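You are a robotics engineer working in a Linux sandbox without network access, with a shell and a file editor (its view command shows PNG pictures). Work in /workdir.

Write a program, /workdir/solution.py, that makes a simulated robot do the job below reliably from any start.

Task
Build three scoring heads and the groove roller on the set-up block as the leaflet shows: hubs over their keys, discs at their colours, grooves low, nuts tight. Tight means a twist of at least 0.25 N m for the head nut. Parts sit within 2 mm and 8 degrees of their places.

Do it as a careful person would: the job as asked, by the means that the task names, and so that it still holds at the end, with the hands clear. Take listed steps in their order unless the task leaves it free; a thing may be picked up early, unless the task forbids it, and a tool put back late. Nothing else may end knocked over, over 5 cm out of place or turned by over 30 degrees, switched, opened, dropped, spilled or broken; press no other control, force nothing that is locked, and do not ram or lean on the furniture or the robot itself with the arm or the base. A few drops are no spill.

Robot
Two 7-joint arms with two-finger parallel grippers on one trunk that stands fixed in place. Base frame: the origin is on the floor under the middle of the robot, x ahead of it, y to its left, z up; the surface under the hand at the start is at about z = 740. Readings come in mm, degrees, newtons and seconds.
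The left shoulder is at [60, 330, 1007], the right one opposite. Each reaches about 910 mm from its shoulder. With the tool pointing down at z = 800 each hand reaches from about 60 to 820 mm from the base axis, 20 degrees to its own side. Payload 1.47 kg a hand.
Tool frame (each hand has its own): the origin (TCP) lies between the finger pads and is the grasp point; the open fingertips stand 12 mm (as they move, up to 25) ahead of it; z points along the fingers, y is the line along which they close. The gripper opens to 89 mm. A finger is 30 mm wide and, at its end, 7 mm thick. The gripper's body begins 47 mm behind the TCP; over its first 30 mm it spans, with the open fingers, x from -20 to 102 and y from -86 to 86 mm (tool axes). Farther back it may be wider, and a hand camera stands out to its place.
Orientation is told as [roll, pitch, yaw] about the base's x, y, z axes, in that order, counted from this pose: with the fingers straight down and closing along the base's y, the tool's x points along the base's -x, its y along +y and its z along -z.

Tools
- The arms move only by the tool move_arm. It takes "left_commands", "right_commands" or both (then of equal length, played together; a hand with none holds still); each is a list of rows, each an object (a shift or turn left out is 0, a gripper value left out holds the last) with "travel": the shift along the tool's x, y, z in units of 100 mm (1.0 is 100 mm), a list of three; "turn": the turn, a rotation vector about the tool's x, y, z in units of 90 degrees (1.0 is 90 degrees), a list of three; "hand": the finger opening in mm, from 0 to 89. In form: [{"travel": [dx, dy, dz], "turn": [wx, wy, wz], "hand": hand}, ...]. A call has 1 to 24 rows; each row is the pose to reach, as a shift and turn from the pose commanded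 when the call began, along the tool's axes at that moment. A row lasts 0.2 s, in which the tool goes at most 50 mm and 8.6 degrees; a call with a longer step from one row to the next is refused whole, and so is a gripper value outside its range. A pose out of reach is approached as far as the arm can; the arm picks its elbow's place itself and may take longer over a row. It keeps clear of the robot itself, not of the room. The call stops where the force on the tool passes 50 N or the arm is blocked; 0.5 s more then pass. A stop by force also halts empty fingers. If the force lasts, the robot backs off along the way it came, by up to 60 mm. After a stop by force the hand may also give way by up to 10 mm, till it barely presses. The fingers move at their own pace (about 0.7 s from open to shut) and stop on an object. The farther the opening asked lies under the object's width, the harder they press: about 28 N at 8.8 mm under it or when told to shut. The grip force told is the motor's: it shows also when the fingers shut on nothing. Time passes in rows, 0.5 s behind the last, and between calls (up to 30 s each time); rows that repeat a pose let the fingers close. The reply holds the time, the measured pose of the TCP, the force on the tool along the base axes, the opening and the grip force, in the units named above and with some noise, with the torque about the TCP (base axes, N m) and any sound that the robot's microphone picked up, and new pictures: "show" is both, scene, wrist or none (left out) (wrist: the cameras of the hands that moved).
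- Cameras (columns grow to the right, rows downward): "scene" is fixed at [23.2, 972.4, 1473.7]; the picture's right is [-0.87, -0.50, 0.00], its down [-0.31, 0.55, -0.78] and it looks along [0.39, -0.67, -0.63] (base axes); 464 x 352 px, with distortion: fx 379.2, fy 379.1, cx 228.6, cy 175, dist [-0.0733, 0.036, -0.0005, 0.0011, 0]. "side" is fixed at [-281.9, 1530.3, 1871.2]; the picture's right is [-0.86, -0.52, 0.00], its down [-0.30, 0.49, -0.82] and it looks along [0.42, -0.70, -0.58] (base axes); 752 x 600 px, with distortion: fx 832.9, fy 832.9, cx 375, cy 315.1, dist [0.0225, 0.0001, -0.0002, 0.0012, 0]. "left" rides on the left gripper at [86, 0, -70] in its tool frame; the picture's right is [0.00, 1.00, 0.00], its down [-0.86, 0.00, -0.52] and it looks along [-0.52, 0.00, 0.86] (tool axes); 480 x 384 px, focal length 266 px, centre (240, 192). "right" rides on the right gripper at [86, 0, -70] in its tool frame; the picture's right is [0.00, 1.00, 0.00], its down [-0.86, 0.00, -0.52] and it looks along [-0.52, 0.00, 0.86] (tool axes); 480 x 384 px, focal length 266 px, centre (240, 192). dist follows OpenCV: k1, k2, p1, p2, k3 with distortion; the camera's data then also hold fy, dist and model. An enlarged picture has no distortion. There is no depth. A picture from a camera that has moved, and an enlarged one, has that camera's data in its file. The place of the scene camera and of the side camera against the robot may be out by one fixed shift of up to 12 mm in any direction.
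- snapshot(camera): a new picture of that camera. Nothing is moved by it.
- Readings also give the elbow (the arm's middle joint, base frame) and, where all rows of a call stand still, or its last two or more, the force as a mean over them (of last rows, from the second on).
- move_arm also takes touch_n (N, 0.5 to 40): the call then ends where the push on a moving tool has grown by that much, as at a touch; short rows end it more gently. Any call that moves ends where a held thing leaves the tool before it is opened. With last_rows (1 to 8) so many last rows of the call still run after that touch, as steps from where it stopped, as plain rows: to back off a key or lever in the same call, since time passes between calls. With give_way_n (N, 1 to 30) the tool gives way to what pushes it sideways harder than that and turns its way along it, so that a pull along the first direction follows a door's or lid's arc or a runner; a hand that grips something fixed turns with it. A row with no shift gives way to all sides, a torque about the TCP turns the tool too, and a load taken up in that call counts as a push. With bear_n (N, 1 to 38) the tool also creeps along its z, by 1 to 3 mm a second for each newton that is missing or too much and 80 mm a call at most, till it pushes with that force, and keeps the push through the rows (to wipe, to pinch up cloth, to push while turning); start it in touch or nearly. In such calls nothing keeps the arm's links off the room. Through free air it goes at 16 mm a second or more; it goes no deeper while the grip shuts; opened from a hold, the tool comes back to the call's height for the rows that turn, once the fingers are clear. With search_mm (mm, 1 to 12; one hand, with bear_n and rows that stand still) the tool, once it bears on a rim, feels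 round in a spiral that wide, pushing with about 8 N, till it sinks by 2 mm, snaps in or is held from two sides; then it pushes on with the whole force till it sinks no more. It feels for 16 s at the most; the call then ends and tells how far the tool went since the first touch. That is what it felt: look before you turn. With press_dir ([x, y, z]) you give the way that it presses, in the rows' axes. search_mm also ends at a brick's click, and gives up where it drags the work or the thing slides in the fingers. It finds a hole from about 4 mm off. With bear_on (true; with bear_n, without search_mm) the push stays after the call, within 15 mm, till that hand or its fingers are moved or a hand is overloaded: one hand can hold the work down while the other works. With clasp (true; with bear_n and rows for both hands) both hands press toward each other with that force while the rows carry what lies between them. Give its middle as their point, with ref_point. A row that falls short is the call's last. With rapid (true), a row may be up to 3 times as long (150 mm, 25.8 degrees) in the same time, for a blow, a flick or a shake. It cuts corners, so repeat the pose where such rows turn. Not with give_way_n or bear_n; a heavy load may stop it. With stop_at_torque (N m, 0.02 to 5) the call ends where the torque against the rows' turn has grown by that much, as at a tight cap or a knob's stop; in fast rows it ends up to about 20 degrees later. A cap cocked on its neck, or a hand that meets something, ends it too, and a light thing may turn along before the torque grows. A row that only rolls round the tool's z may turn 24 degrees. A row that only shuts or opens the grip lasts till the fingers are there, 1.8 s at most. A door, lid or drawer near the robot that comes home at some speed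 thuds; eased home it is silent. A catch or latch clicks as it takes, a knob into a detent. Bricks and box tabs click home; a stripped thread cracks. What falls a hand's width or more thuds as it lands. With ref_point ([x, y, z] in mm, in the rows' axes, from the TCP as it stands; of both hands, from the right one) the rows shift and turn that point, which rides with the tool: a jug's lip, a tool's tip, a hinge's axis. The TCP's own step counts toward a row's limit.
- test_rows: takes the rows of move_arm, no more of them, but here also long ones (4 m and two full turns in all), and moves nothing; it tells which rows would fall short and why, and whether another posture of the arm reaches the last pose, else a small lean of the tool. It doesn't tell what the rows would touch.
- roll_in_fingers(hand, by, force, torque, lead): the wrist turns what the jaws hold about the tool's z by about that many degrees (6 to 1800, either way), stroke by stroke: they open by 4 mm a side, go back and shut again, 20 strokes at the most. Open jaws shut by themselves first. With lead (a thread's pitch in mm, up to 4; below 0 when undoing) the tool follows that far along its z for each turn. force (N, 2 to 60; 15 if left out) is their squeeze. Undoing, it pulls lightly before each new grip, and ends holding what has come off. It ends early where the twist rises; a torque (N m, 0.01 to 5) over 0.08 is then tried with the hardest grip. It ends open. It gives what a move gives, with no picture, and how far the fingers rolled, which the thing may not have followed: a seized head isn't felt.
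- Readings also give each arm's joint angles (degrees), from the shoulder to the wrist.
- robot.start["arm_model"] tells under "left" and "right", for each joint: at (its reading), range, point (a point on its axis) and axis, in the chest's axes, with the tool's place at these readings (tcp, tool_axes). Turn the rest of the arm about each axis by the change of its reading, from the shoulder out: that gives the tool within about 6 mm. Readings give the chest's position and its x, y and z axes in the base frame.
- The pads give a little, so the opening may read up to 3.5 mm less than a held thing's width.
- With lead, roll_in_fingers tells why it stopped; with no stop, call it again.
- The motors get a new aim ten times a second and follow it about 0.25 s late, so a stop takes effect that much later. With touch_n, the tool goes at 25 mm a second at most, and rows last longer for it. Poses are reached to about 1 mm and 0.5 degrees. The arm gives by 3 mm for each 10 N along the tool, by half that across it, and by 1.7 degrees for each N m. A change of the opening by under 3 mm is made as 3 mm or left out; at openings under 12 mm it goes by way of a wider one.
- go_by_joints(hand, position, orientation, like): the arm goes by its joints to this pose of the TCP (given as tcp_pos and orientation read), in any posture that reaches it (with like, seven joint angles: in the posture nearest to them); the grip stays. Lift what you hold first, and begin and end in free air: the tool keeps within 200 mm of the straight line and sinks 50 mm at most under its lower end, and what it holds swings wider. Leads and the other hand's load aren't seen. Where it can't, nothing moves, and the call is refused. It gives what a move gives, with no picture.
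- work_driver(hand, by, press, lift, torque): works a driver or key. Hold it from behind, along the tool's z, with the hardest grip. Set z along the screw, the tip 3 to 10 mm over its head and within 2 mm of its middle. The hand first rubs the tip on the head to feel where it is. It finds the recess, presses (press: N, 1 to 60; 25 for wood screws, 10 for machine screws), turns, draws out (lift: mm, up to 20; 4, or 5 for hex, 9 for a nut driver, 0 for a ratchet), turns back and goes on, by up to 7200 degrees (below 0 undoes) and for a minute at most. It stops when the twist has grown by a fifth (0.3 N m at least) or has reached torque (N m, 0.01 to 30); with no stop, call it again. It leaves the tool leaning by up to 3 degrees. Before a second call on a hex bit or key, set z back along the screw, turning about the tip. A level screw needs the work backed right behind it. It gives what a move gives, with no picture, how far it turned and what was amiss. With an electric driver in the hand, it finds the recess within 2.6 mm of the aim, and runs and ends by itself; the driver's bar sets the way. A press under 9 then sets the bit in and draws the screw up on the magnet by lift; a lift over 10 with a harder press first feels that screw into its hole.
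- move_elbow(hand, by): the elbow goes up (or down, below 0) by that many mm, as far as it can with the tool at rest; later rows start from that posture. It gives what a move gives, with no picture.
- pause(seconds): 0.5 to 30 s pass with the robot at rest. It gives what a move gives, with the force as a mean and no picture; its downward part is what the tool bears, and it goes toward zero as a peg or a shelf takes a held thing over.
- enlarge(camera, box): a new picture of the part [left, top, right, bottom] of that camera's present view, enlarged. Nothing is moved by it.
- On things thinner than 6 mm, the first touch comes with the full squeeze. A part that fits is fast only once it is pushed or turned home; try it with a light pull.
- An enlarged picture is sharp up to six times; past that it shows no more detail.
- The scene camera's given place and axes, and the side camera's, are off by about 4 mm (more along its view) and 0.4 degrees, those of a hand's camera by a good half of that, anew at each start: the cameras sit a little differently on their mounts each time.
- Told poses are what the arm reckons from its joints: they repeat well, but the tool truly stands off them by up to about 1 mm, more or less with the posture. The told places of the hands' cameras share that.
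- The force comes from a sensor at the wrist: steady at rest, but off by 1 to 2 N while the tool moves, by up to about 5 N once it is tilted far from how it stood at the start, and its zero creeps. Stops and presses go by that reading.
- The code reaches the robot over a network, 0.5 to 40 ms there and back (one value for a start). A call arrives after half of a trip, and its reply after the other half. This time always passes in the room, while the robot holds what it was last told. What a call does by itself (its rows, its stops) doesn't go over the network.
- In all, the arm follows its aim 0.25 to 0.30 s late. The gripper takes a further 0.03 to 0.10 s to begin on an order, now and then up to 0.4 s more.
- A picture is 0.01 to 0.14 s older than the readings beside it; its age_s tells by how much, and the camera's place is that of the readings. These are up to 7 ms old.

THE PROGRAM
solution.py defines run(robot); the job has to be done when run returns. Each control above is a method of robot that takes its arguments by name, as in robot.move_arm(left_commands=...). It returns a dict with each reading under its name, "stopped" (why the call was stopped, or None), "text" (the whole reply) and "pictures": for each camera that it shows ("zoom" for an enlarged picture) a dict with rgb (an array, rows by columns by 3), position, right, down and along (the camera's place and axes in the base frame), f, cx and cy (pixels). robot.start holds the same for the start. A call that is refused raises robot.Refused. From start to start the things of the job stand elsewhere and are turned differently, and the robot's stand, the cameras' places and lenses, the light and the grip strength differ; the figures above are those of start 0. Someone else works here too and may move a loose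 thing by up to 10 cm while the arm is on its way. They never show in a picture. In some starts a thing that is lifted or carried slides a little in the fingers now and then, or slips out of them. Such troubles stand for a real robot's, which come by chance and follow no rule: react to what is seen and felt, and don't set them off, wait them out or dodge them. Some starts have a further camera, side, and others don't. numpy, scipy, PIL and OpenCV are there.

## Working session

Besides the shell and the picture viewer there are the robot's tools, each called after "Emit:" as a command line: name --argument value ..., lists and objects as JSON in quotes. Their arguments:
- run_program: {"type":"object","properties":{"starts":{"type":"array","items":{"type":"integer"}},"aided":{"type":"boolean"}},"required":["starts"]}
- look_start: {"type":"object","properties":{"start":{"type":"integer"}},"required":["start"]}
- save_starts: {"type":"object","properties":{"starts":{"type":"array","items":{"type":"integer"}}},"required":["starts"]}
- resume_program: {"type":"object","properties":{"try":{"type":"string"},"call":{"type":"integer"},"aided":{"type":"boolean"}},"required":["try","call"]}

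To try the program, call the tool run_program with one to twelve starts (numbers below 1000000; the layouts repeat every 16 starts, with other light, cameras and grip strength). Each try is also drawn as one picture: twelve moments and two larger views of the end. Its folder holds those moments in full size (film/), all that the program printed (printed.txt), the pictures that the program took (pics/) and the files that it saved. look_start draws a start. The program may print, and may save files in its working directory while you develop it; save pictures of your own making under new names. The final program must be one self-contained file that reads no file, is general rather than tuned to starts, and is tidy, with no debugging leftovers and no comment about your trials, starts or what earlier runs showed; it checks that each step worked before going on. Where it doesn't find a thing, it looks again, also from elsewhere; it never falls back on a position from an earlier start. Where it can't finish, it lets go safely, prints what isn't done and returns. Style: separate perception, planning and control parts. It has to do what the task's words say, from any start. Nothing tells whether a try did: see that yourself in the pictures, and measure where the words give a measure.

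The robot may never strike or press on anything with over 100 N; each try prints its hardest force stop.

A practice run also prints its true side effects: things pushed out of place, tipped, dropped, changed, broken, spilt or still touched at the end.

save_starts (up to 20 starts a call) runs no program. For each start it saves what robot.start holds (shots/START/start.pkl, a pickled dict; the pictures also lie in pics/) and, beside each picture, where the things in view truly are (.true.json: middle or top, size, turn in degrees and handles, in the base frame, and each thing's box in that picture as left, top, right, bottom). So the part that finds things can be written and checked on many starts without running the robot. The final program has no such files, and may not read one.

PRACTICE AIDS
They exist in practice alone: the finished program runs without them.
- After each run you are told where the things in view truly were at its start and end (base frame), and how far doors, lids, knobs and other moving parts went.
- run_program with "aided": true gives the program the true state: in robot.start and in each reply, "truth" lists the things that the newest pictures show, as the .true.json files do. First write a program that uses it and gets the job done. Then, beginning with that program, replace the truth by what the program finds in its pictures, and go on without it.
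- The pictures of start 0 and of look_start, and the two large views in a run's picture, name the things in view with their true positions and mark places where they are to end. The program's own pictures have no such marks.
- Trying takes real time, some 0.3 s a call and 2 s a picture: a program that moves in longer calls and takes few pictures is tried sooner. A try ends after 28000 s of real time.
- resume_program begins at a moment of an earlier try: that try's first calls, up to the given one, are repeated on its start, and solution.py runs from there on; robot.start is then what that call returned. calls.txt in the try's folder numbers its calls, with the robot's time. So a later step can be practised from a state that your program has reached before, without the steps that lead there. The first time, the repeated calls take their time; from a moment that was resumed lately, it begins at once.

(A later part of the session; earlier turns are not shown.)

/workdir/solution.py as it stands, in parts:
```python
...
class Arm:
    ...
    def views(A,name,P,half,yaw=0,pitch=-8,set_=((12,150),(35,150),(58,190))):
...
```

View /tmp/a.png

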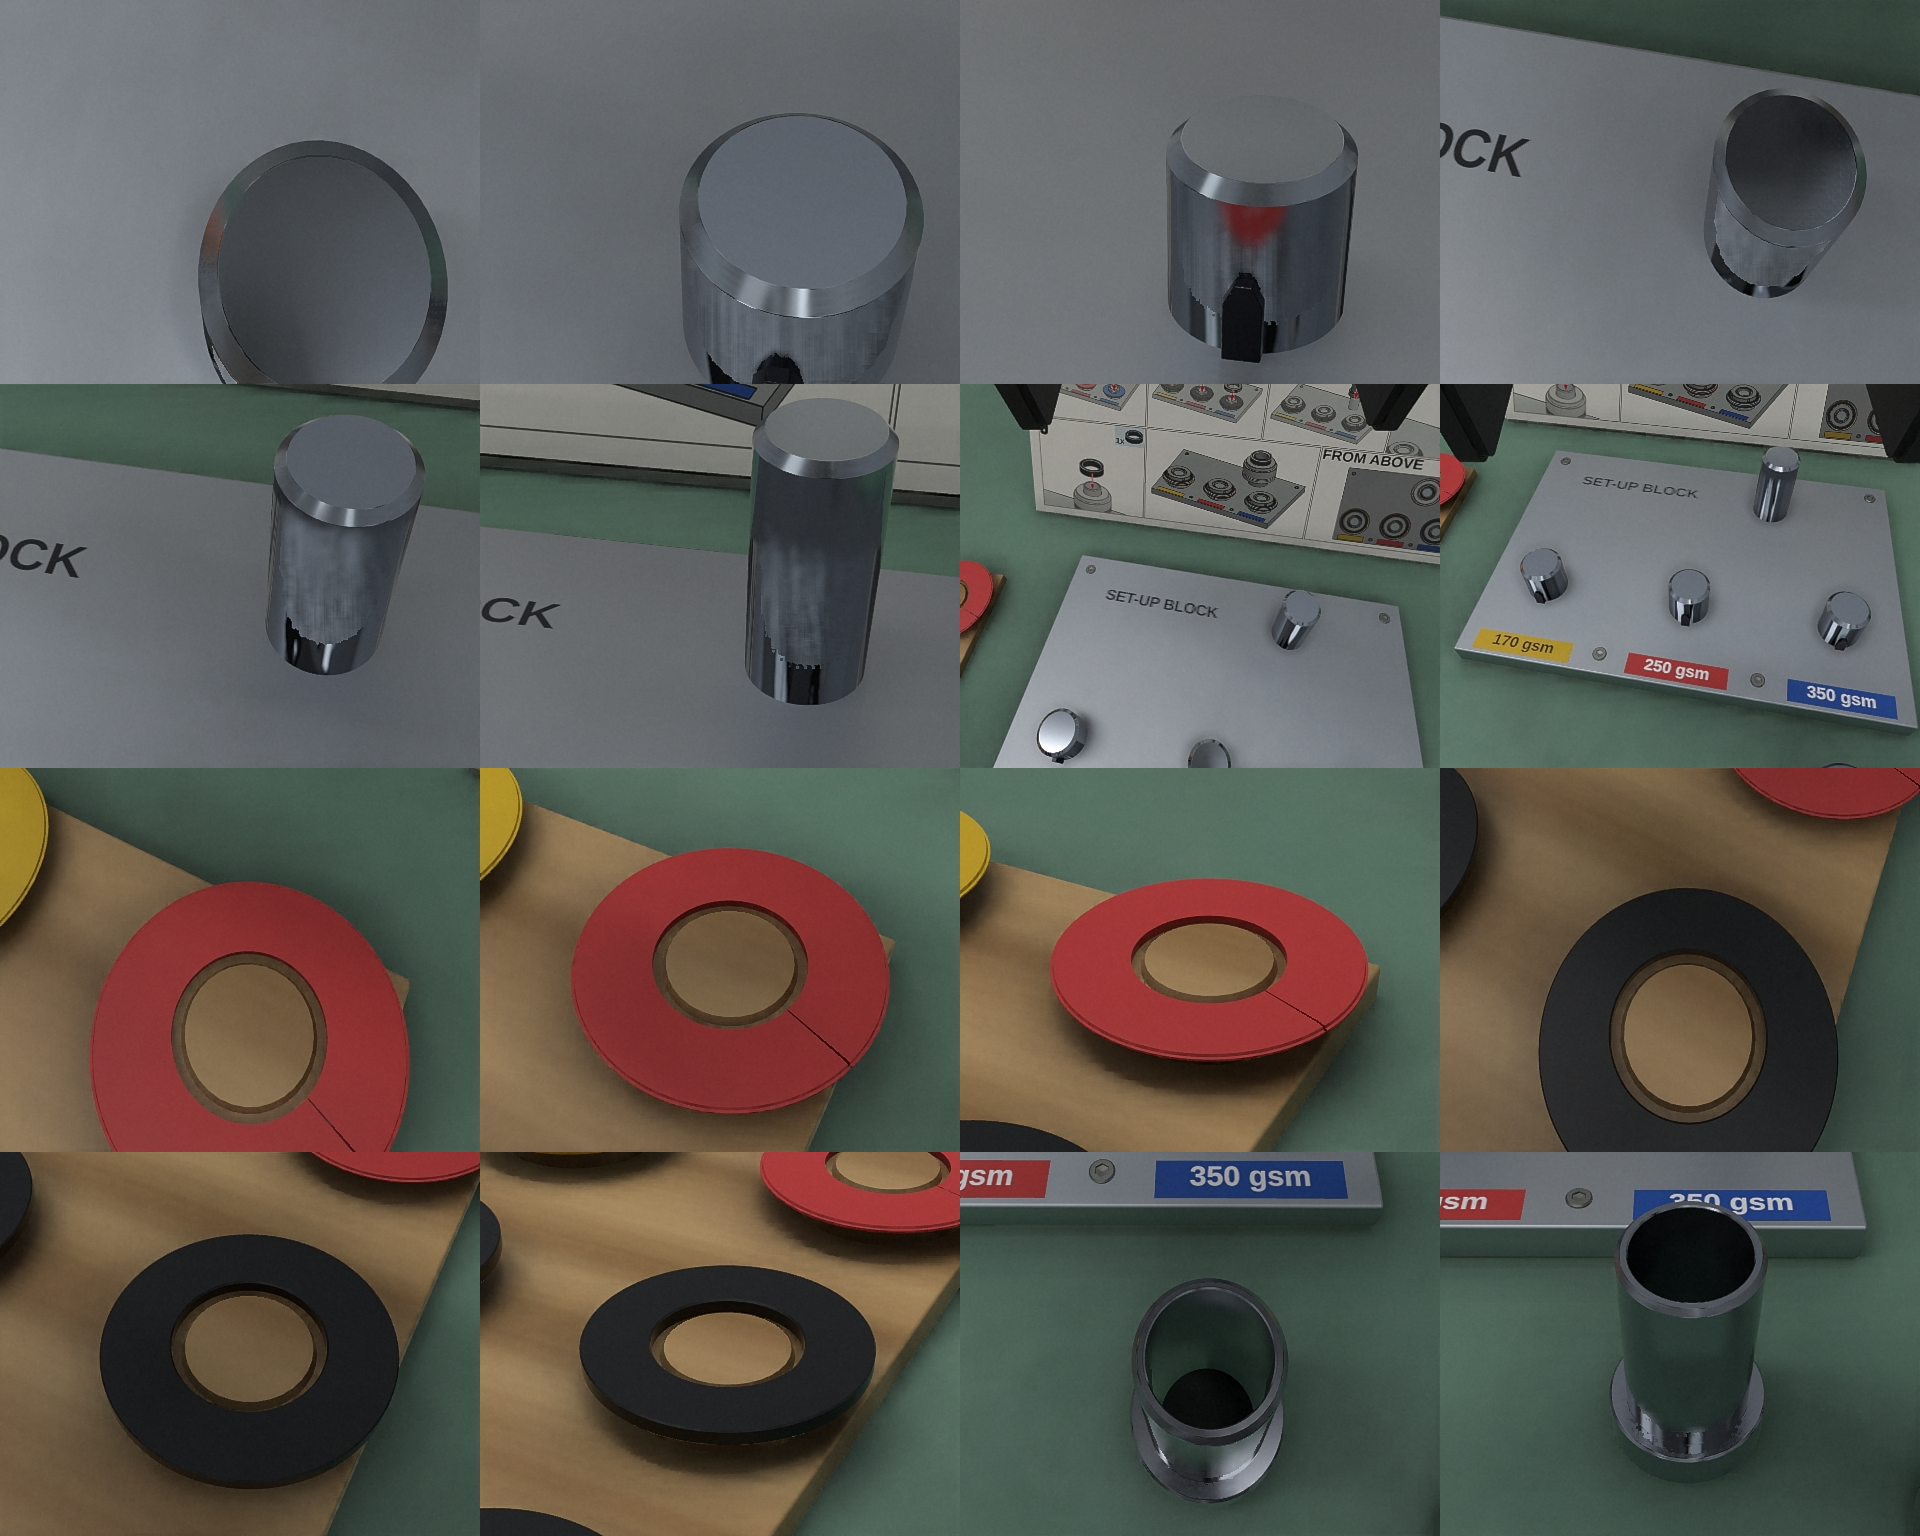

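View /tmp/b.png

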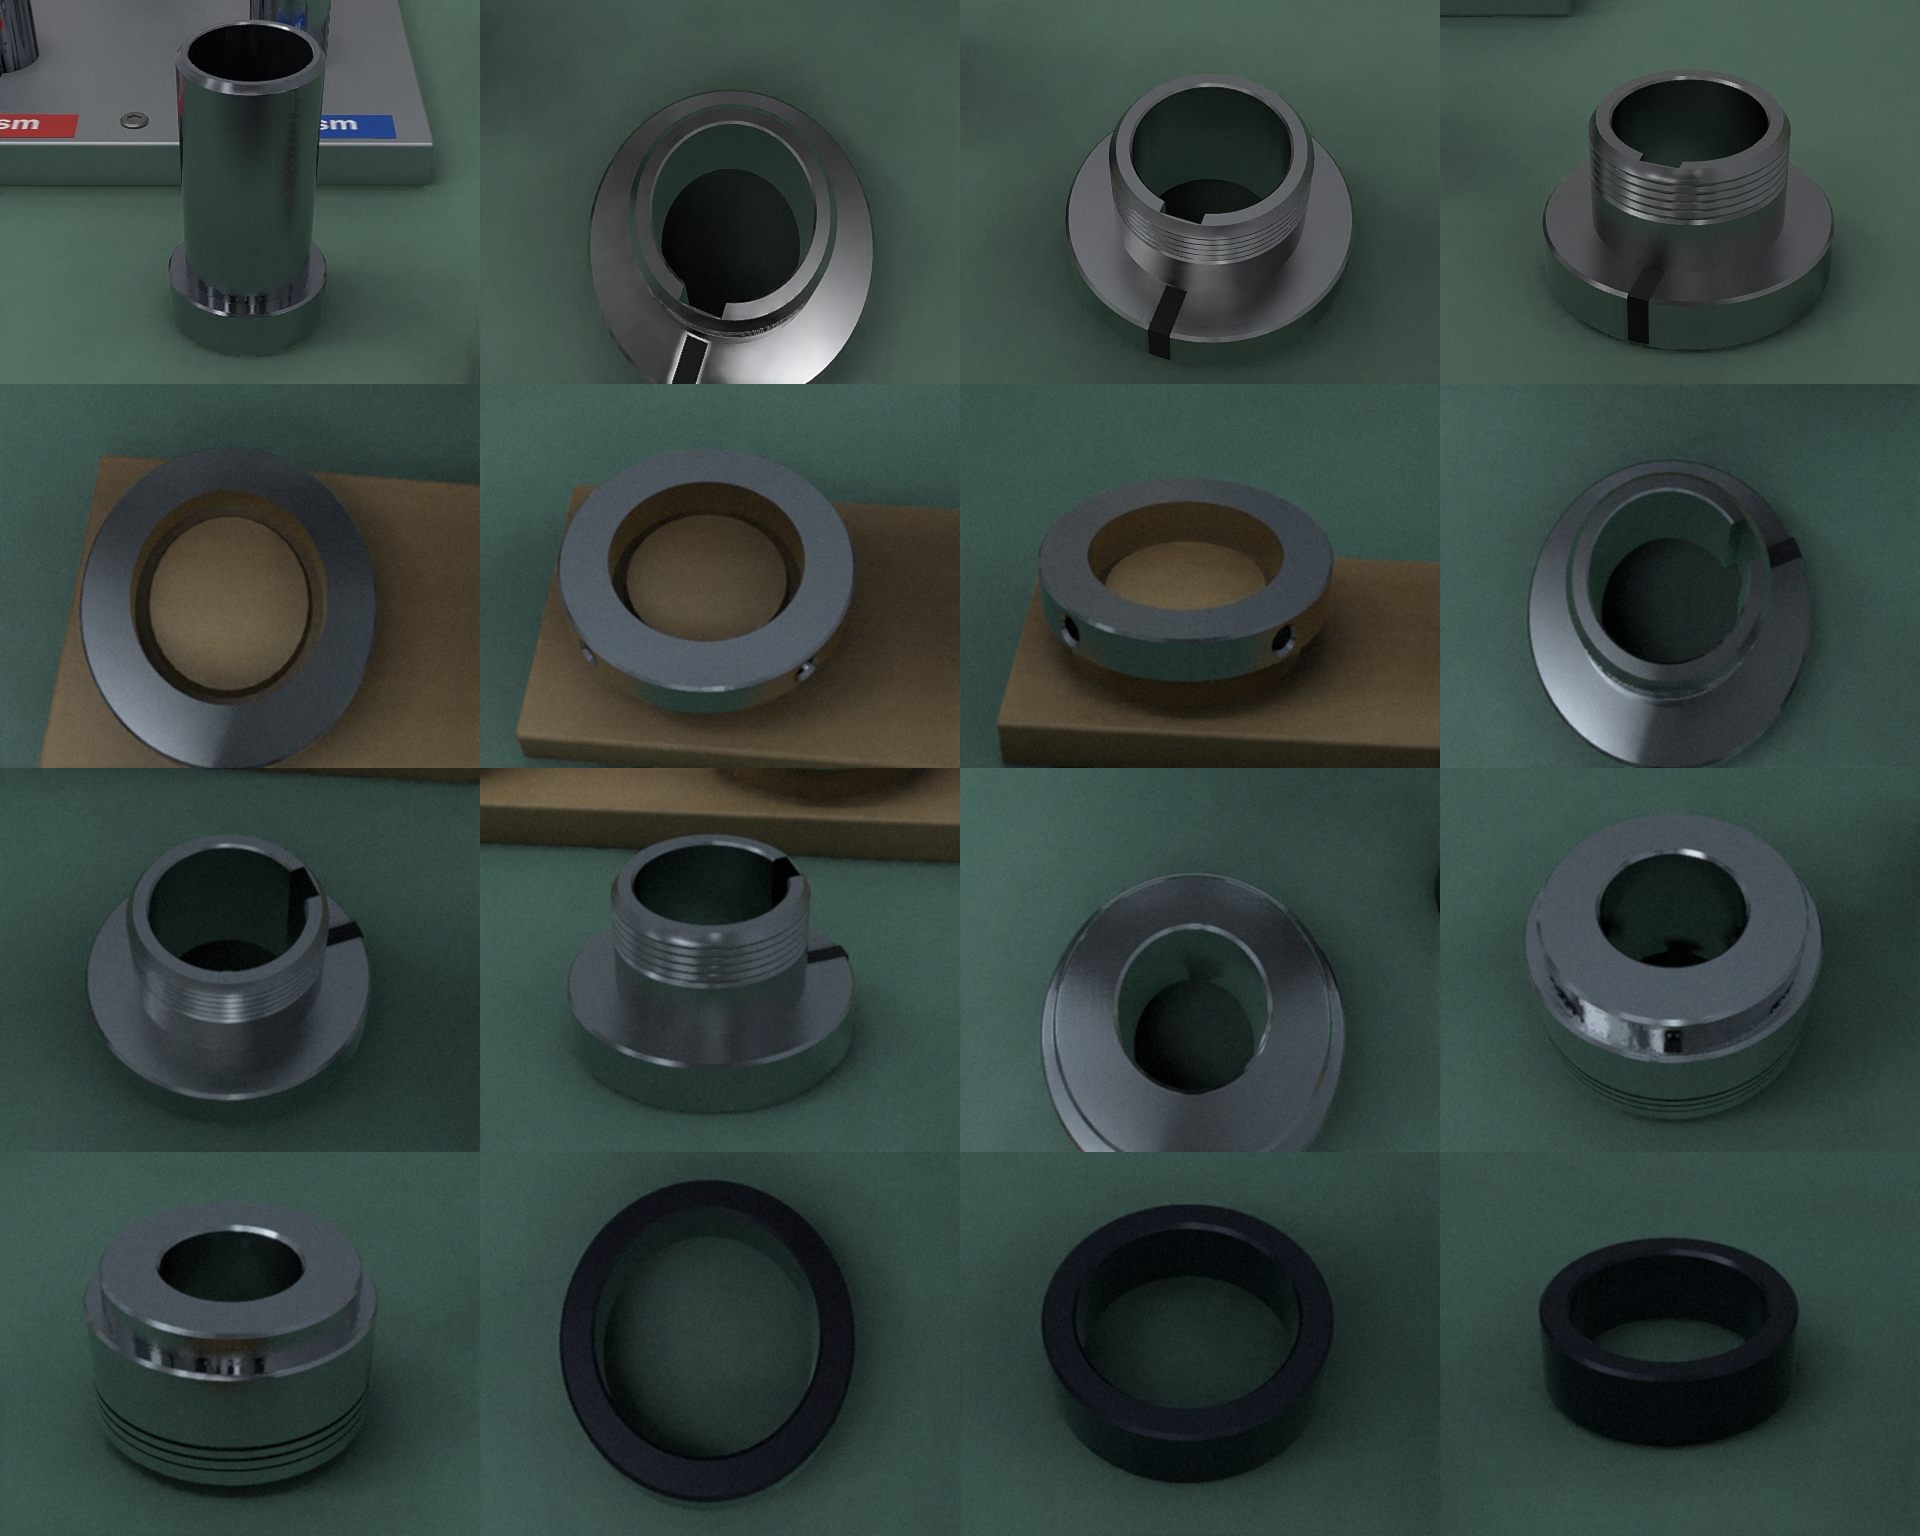

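```bash
cd /workdir; cat > dev/meas.py <<'E'
import numpy as np, cv2, pickle
from scipy.optimize import minimize
from scipy.ndimage import map_coordinates, maximum_filter
V=pickle.load(open('runs/005_start0/views.pkl','rb'))
def proj(pic,P):
    d=np.asarray(P,float)-pic['position']; z=d@pic['along']
    return np.stack([pic['cx']+pic['f']*(d@pic['right'])/z-.5, pic['cy']+pic['f']*(d@pic['down'])/z-.5],-1)
def grads(pic,s):
    im=cv2.GaussianBlur(np.sqrt(pic['rgb'].astype(np.float32))*16,(0,0),s)
    return cv2.Sobel(im,cv2.CV_32F,1,0)/8*s,cv2.Sobel(im,cv2.CV_32F,0,1)/8*s
T=np.linspace(0,2*np.pi,180,endpoint=False); U=np.stack([np.cos(T),np.sin(T),0*T],1)
def score(pic,g,c,r):
    uv=proj(pic,np.asarray(c)+r*U); t=np.roll(uv,1,0)-np.roll(uv,-1,0); t/=np.linalg.norm(t,axis=1)[:,None]
    m=uv.astype(np.float32)[None]
    gx=cv2.remap(g[0],m,None,cv2.INTER_LINEAR)[0]; gy=cv2.remap(g[1],m,None,cv2.INTER_LINEAR)[0]
    e=np.linalg.norm(gx*t[:,1:2]-gy*t[:,0:1],axis=1)
    return np.mean(e/(e+8))
if __name__=='__main__':
  spec=dict(peg=([548,222,774],10.5),tall=([630,181,802],10.5),disc=([619,445,759],17),washer=([521,439,761],17),sleeve=([437,140,806],13),hub=([403,60,768],13),nut=([563,6,765],17),hub2=([470,-59,768],13),roller=([656,-142,780],16.5),collar=([695,-237,753],21))
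  tiles=[];ov=[]
  for k,(c,r) in spec.items():
    ps=V[k]; 
    G=[grads(p,4) for p in ps]
    best=max(((sum(score(p,g,np.add(c,[dx,dy,dz]),r) for p,g in zip(ps,G)),dx,dy,dz) for dx in np.arange(-6,7,1.) for dy in np.arange(-6,7,1.) for dz in np.arange(-5,6,1.)))
    x=np.r_[np.add(c,best[1:]),r]
    for s in (3,1.2):
        G=[grads(p,s) for p in ps]
        x=minimize(lambda x:-sum(score(p,g,x[:3],x[3]) for p,g in zip(ps,G)),x,method='Nelder-Mead',options=dict(initial_simplex=np.vstack([x,x+.3*np.eye(4)]))).x
    print(k,x.round(2))
    rs=np.arange(8,37,.1); zs=np.arange(2,-68 if k in('sleeve','tall') else -42 if k=='roller' else -30 if k in ('hub','hub2','peg') else -15,-.2)
    M=np.array([[sum(score(p,g,x[:3]+[0,0,z],rr) for p,g in zip(ps,G)) for rr in rs] for z in zs])
    pk=np.argwhere((M==maximum_filter(M,(7,7))))
    pk=sorted(pk,key=lambda i:-M[tuple(i)])[:12]
    print('   ',' '.join('(r%.1f z%.1f %.2f)'%(rs[j],zs[i],M[i,j]) for i,j in pk))
    for p in ps:
        im=p['rgb'].copy()
        for u in proj(p,x[:3]+x[3]*U)[::3]: cv2.circle(im,tuple(np.round(u).astype(int)),1,(255,255,0),-1)
        ov.append(cv2.resize(im,(320,256),interpolation=cv2.INTER_AREA))
  cv2.imwrite('/tmp/a.png',np.vstack([np.hstack(ov[i:i+6]) for i in range(0,30,6)])[:,:,::-1])
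E
time python3 dev/meas.py
```

```text
peg [546.22 218.35 779.19  10.68]
    (r12.7 z-2.2 1.42) (r10.7 z0.0 1.22) (r12.7 z-24.8 0.71) (r12.8 z-8.2 0.66) (r12.1 z1.0 0.66) (r12.8 z-9.0 0.66) (r12.9 z-14.4 0.66) (r12.8 z-13.2 0.65) (r12.8 z-12.0 0.65) (r11.4 z-3.0 0.64) (r12.8 z-18.0 0.63) (r12.8 z-19.2 0.62)
tall [628.85 174.93 802.08   8.64]
    (r8.3 z-3.0 0.80) (r8.7 z0.0 0.80) (r8.1 z-4.2 0.77) (r8.0 z-33.8 0.70) (r8.0 z-31.8 0.70) (r8.0 z-8.4 0.70) (r8.0 z-32.8 0.69) (r8.0 z-7.6 0.69) (r8.0 z-30.0 0.66) (r8.0 z-23.0 0.65) (r8.0 z-28.6 0.65) (r8.0 z-26.2 0.64)
disc [619.06 443.2  759.61  16.89]
    (r13.9 z-0.2 2.20) (r16.9 z0.0 2.10) (r34.5 z-1.0 1.84) (r16.5 z-1.4 1.69) (r15.0 z-1.6 1.46) (r17.8 z-14.4 0.72) (r16.1 z-8.2 0.71) (r16.0 z-14.8 0.66) (r19.9 z-12.6 0.63) (r28.7 z-14.6 0.57) (r19.5 z-11.0 0.57) (r35.7 z-10.8 0.55)
washer [521.22 437.35 760.66  16.8 ]
    (r13.9 z-1.2 2.37) (r32.3 z0.0 1.99) (r16.8 z0.0 1.96) (r16.5 z-2.2 1.70) (r15.4 z1.4 1.47) (r14.0 z1.4 1.33) (r16.0 z-8.2 0.83) (r16.5 z-11.8 0.80) (r15.7 z-12.6 0.76) (r18.9 z-10.0 0.73) (r35.0 z-7.6 0.71) (r16.1 z-14.8 0.71)
sleeve [436.04 138.07 806.    12.84]
    (r12.8 z0.0 2.50) (r15.6 z-1.2 1.71) (r14.1 z1.0 1.57) (r13.9 z-1.0 1.38) (r14.1 z-2.0 1.32) (r19.4 z-53.8 1.23) (r19.2 z-52.6 1.19) (r12.7 z-2.6 1.11) (r12.1 z-3.2 1.09) (r15.8 z-3.6 1.07) (r13.7 z-66.6 1.04) (r12.1 z-59.0 0.97)
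hub [401.6   58.21 768.27  12.89]
    (r12.9 z0.0 2.20) (r15.2 z0.4 1.41) (r16.7 z-1.8 1.34) (r16.4 z-9.0 1.23) (r24.9 z-18.6 1.23) (r16.5 z-5.0 1.21) (r24.6 z-17.6 1.20) (r14.7 z-2.8 1.17) (r14.1 z-1.8 1.11) (r14.6 z-5.0 1.07) (r12.8 z-26.4 1.03) (r13.3 z-27.4 1.02)
nut [565.23   7.36 764.11  16.76]
    (r16.8 z0.0 1.95) (r13.9 z-6.0 1.73) (r25.3 z-0.6 1.37) (r14.8 z-7.0 1.14) (r14.9 z1.6 0.99) (r16.4 z-7.4 0.98) (r25.3 z-7.8 0.84) (r16.2 z-6.0 0.83) (r15.3 z-2.6 0.83) (r18.8 z-13.0 0.82) (r15.4 z-11.2 0.81) (r16.3 z-14.6 0.78)
hub2 [471.97 -58.27 766.59  12.82]
    (r12.8 z0.0 2.23) (r15.3 z0.6 1.45) (r16.4 z-0.4 1.31) (r24.6 z-17.6 1.29) (r16.7 z-1.4 1.28) (r25.0 z-18.6 1.28) (r16.8 z-2.8 1.21) (r16.5 z-9.0 1.21) (r16.7 z-4.4 1.14) (r14.8 z-2.8 1.09) (r14.0 z-1.2 1.08) (r15.1 z-1.4 1.03)
roller [ 657.95 -141.28  778.18   15.95]
    (r16.0 z0.0 2.28) (r29.3 z0.0 1.25) (r33.0 z-7.6 1.18) (r32.7 z-6.0 1.12) (r28.4 z0.8 1.07) (r16.7 z-40.4 1.05) (r16.1 z-38.6 1.04) (r8.7 z-23.8 0.98) (r32.3 z-4.0 0.95) (r14.5 z-31.2 0.95) (r13.3 z-24.8 0.90) (r12.1 z-33.0 0.90)
collar [ 696.72 -236.15  750.98   20.95]
    (r20.9 z0.0 2.07) (r15.9 z0.0 1.72) (r16.5 z0.6 1.43) (r20.8 z-12.0 1.17) (r15.8 z-11.6 1.12) (r19.8 z-14.2 1.04) (r20.8 z-3.0 0.98) (r20.6 z-5.8 0.89) (r21.2 z-6.6 0.86) (r15.5 z-3.8 0.85) (r14.6 z1.8 0.83) (r23.3 z-7.2 0.82)
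real	1m40.685s
user	1m40.603s
sys	0m0.196s
```

View /tmp/a.png

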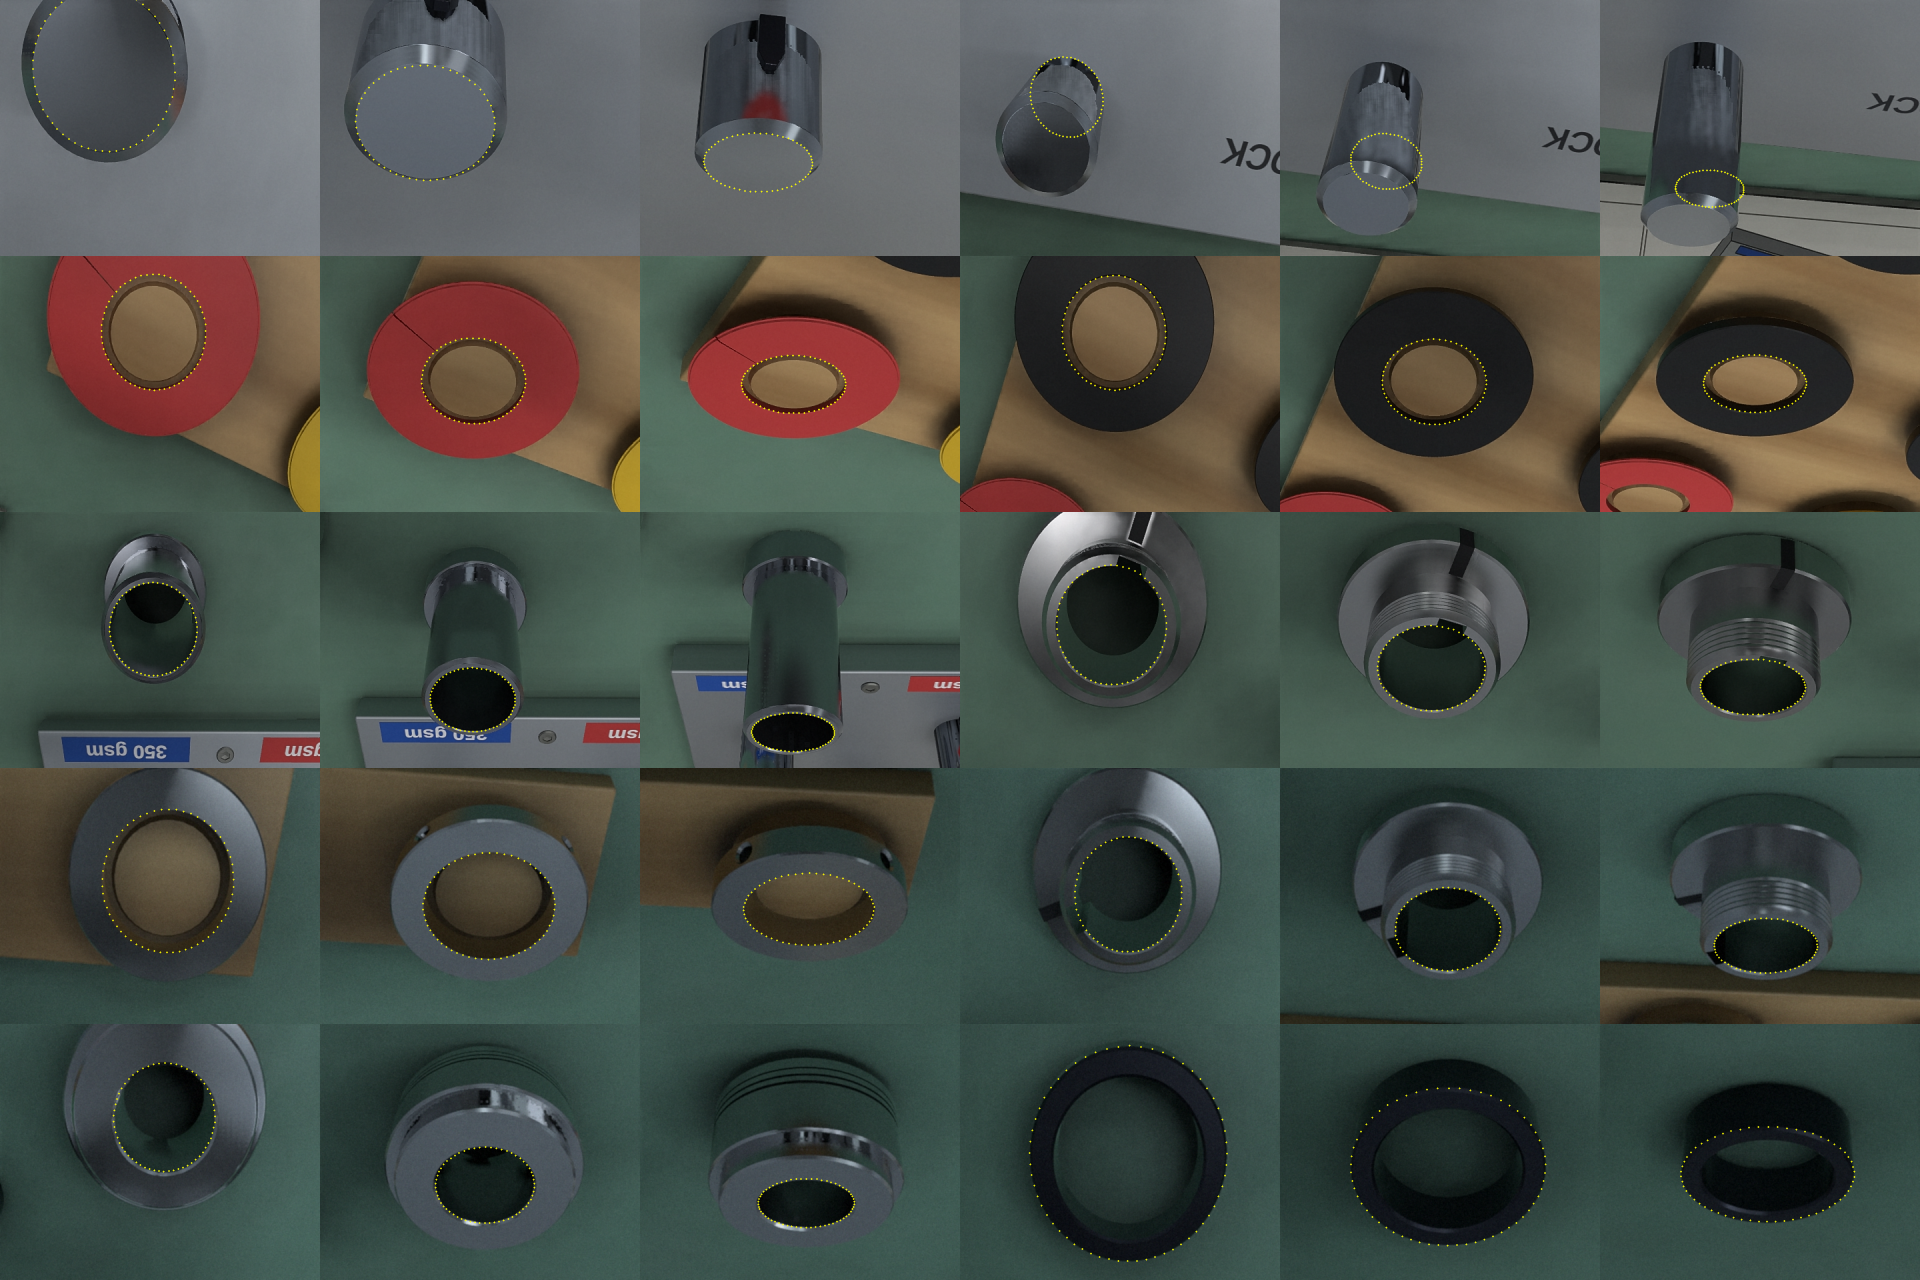

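```bash
cd /workdir; cat > dev/ortho.py <<'E'
import numpy as np, cv2, pickle
def proj(pic,P):
    d=np.asarray(P,float)-pic['position']; z=d@pic['along']
    return np.stack([pic['cx']+pic['f']*(d@pic['right'])/z-.5, pic['cy']+pic['f']*(d@pic['down'])/z-.5],-1)
def ortho(pic,z,xr=(1100,250),yr=(800,-600),res=1.5):
    X,Y=np.meshgrid(np.arange(xr[0],xr[1],-res),np.arange(yr[0],yr[1],-res),indexing='ij')
    uv=proj(pic,np.stack([X,Y,0*X+z],-1)).astype(np.float32)
    return cv2.remap(pic['rgb'],uv,None,cv2.INTER_LINEAR)
if __name__=='__main__':
  T=[]
  for s in range(16):
    d=pickle.load(open(f'shots/{s}/start.pkl','rb'))
    a=ortho(d['pictures']['left'],754); b=ortho(d['pictures']['right'],754)
    ym=int((800-(d['left_tcp_pos'][1]+d['right_tcp_pos'][1])/2)/1.5)
    a[:,ym:]=b[:,ym:]
    a=np.ascontiguousarray(a)
    for x in range(300,1100,100): cv2.line(a,(0,int((1100-x)/1.5)),(30,int((1100-x)/1.5)),(255,255,0)); cv2.putText(a,str(x),(30,int((1100-x)/1.5)),0,.4,(255,255,0))
    for y in range(-500,800,100): cv2.putText(a,'|'+str(y),(int((800-y)/1.5),560),0,.4,(255,255,0))
    for sy in (330,-330): cv2.circle(a,(int((800-sy)/1.5),int(1040/1.5)),int(712/1.5),(255,0,0))
    cv2.putText(a,str(s),(100,30),0,1,(255,255,255))
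    T.append(a)
    im=ortho(d['pictures']['left'],754,res=1).astype(int)
    blue=((im[...,2]>im[...,0]+50)&(im[...,2]>im[...,1]+25)).astype(np.uint8)
    n,l,st,c=cv2.connectedComponentsWithStats(cv2.morphologyEx(blue,cv2.MORPH_CLOSE,np.ones((7,7))))
    print(s,[(round(1100-c[i][1]),round(800-c[i][0]),st[i,4]) for i in range(1,n) if 400<st[i,4]<1200])
  cv2.imwrite('/tmp/a.png',np.vstack([np.hstack([T[i],T[j]]) for i,j in ((1,2),(7,10),(13,15))])[:,:,::-1])
E
python3 dev/ortho.py
```

```text
0 []
1 []
2 [(551, -27, np.int32(675))]
3 [(598, 609, np.int32(806))]
4 [(555, 23, np.int32(453))]
5 [(607, 73, np.int32(526))]
6 []
7 [(550, -27, np.int32(514))]
8 [(549, 126, np.int32(631))]
9 [(557, 73, np.int32(747))]
10 []
11 [(619, 674, np.int32(992)), (502, 179, np.int32(776))]
12 [(504, -25, np.int32(739))]
13 [(601, 125, np.int32(613))]
14 [(554, -23, np.int32(814))]
15 []
```

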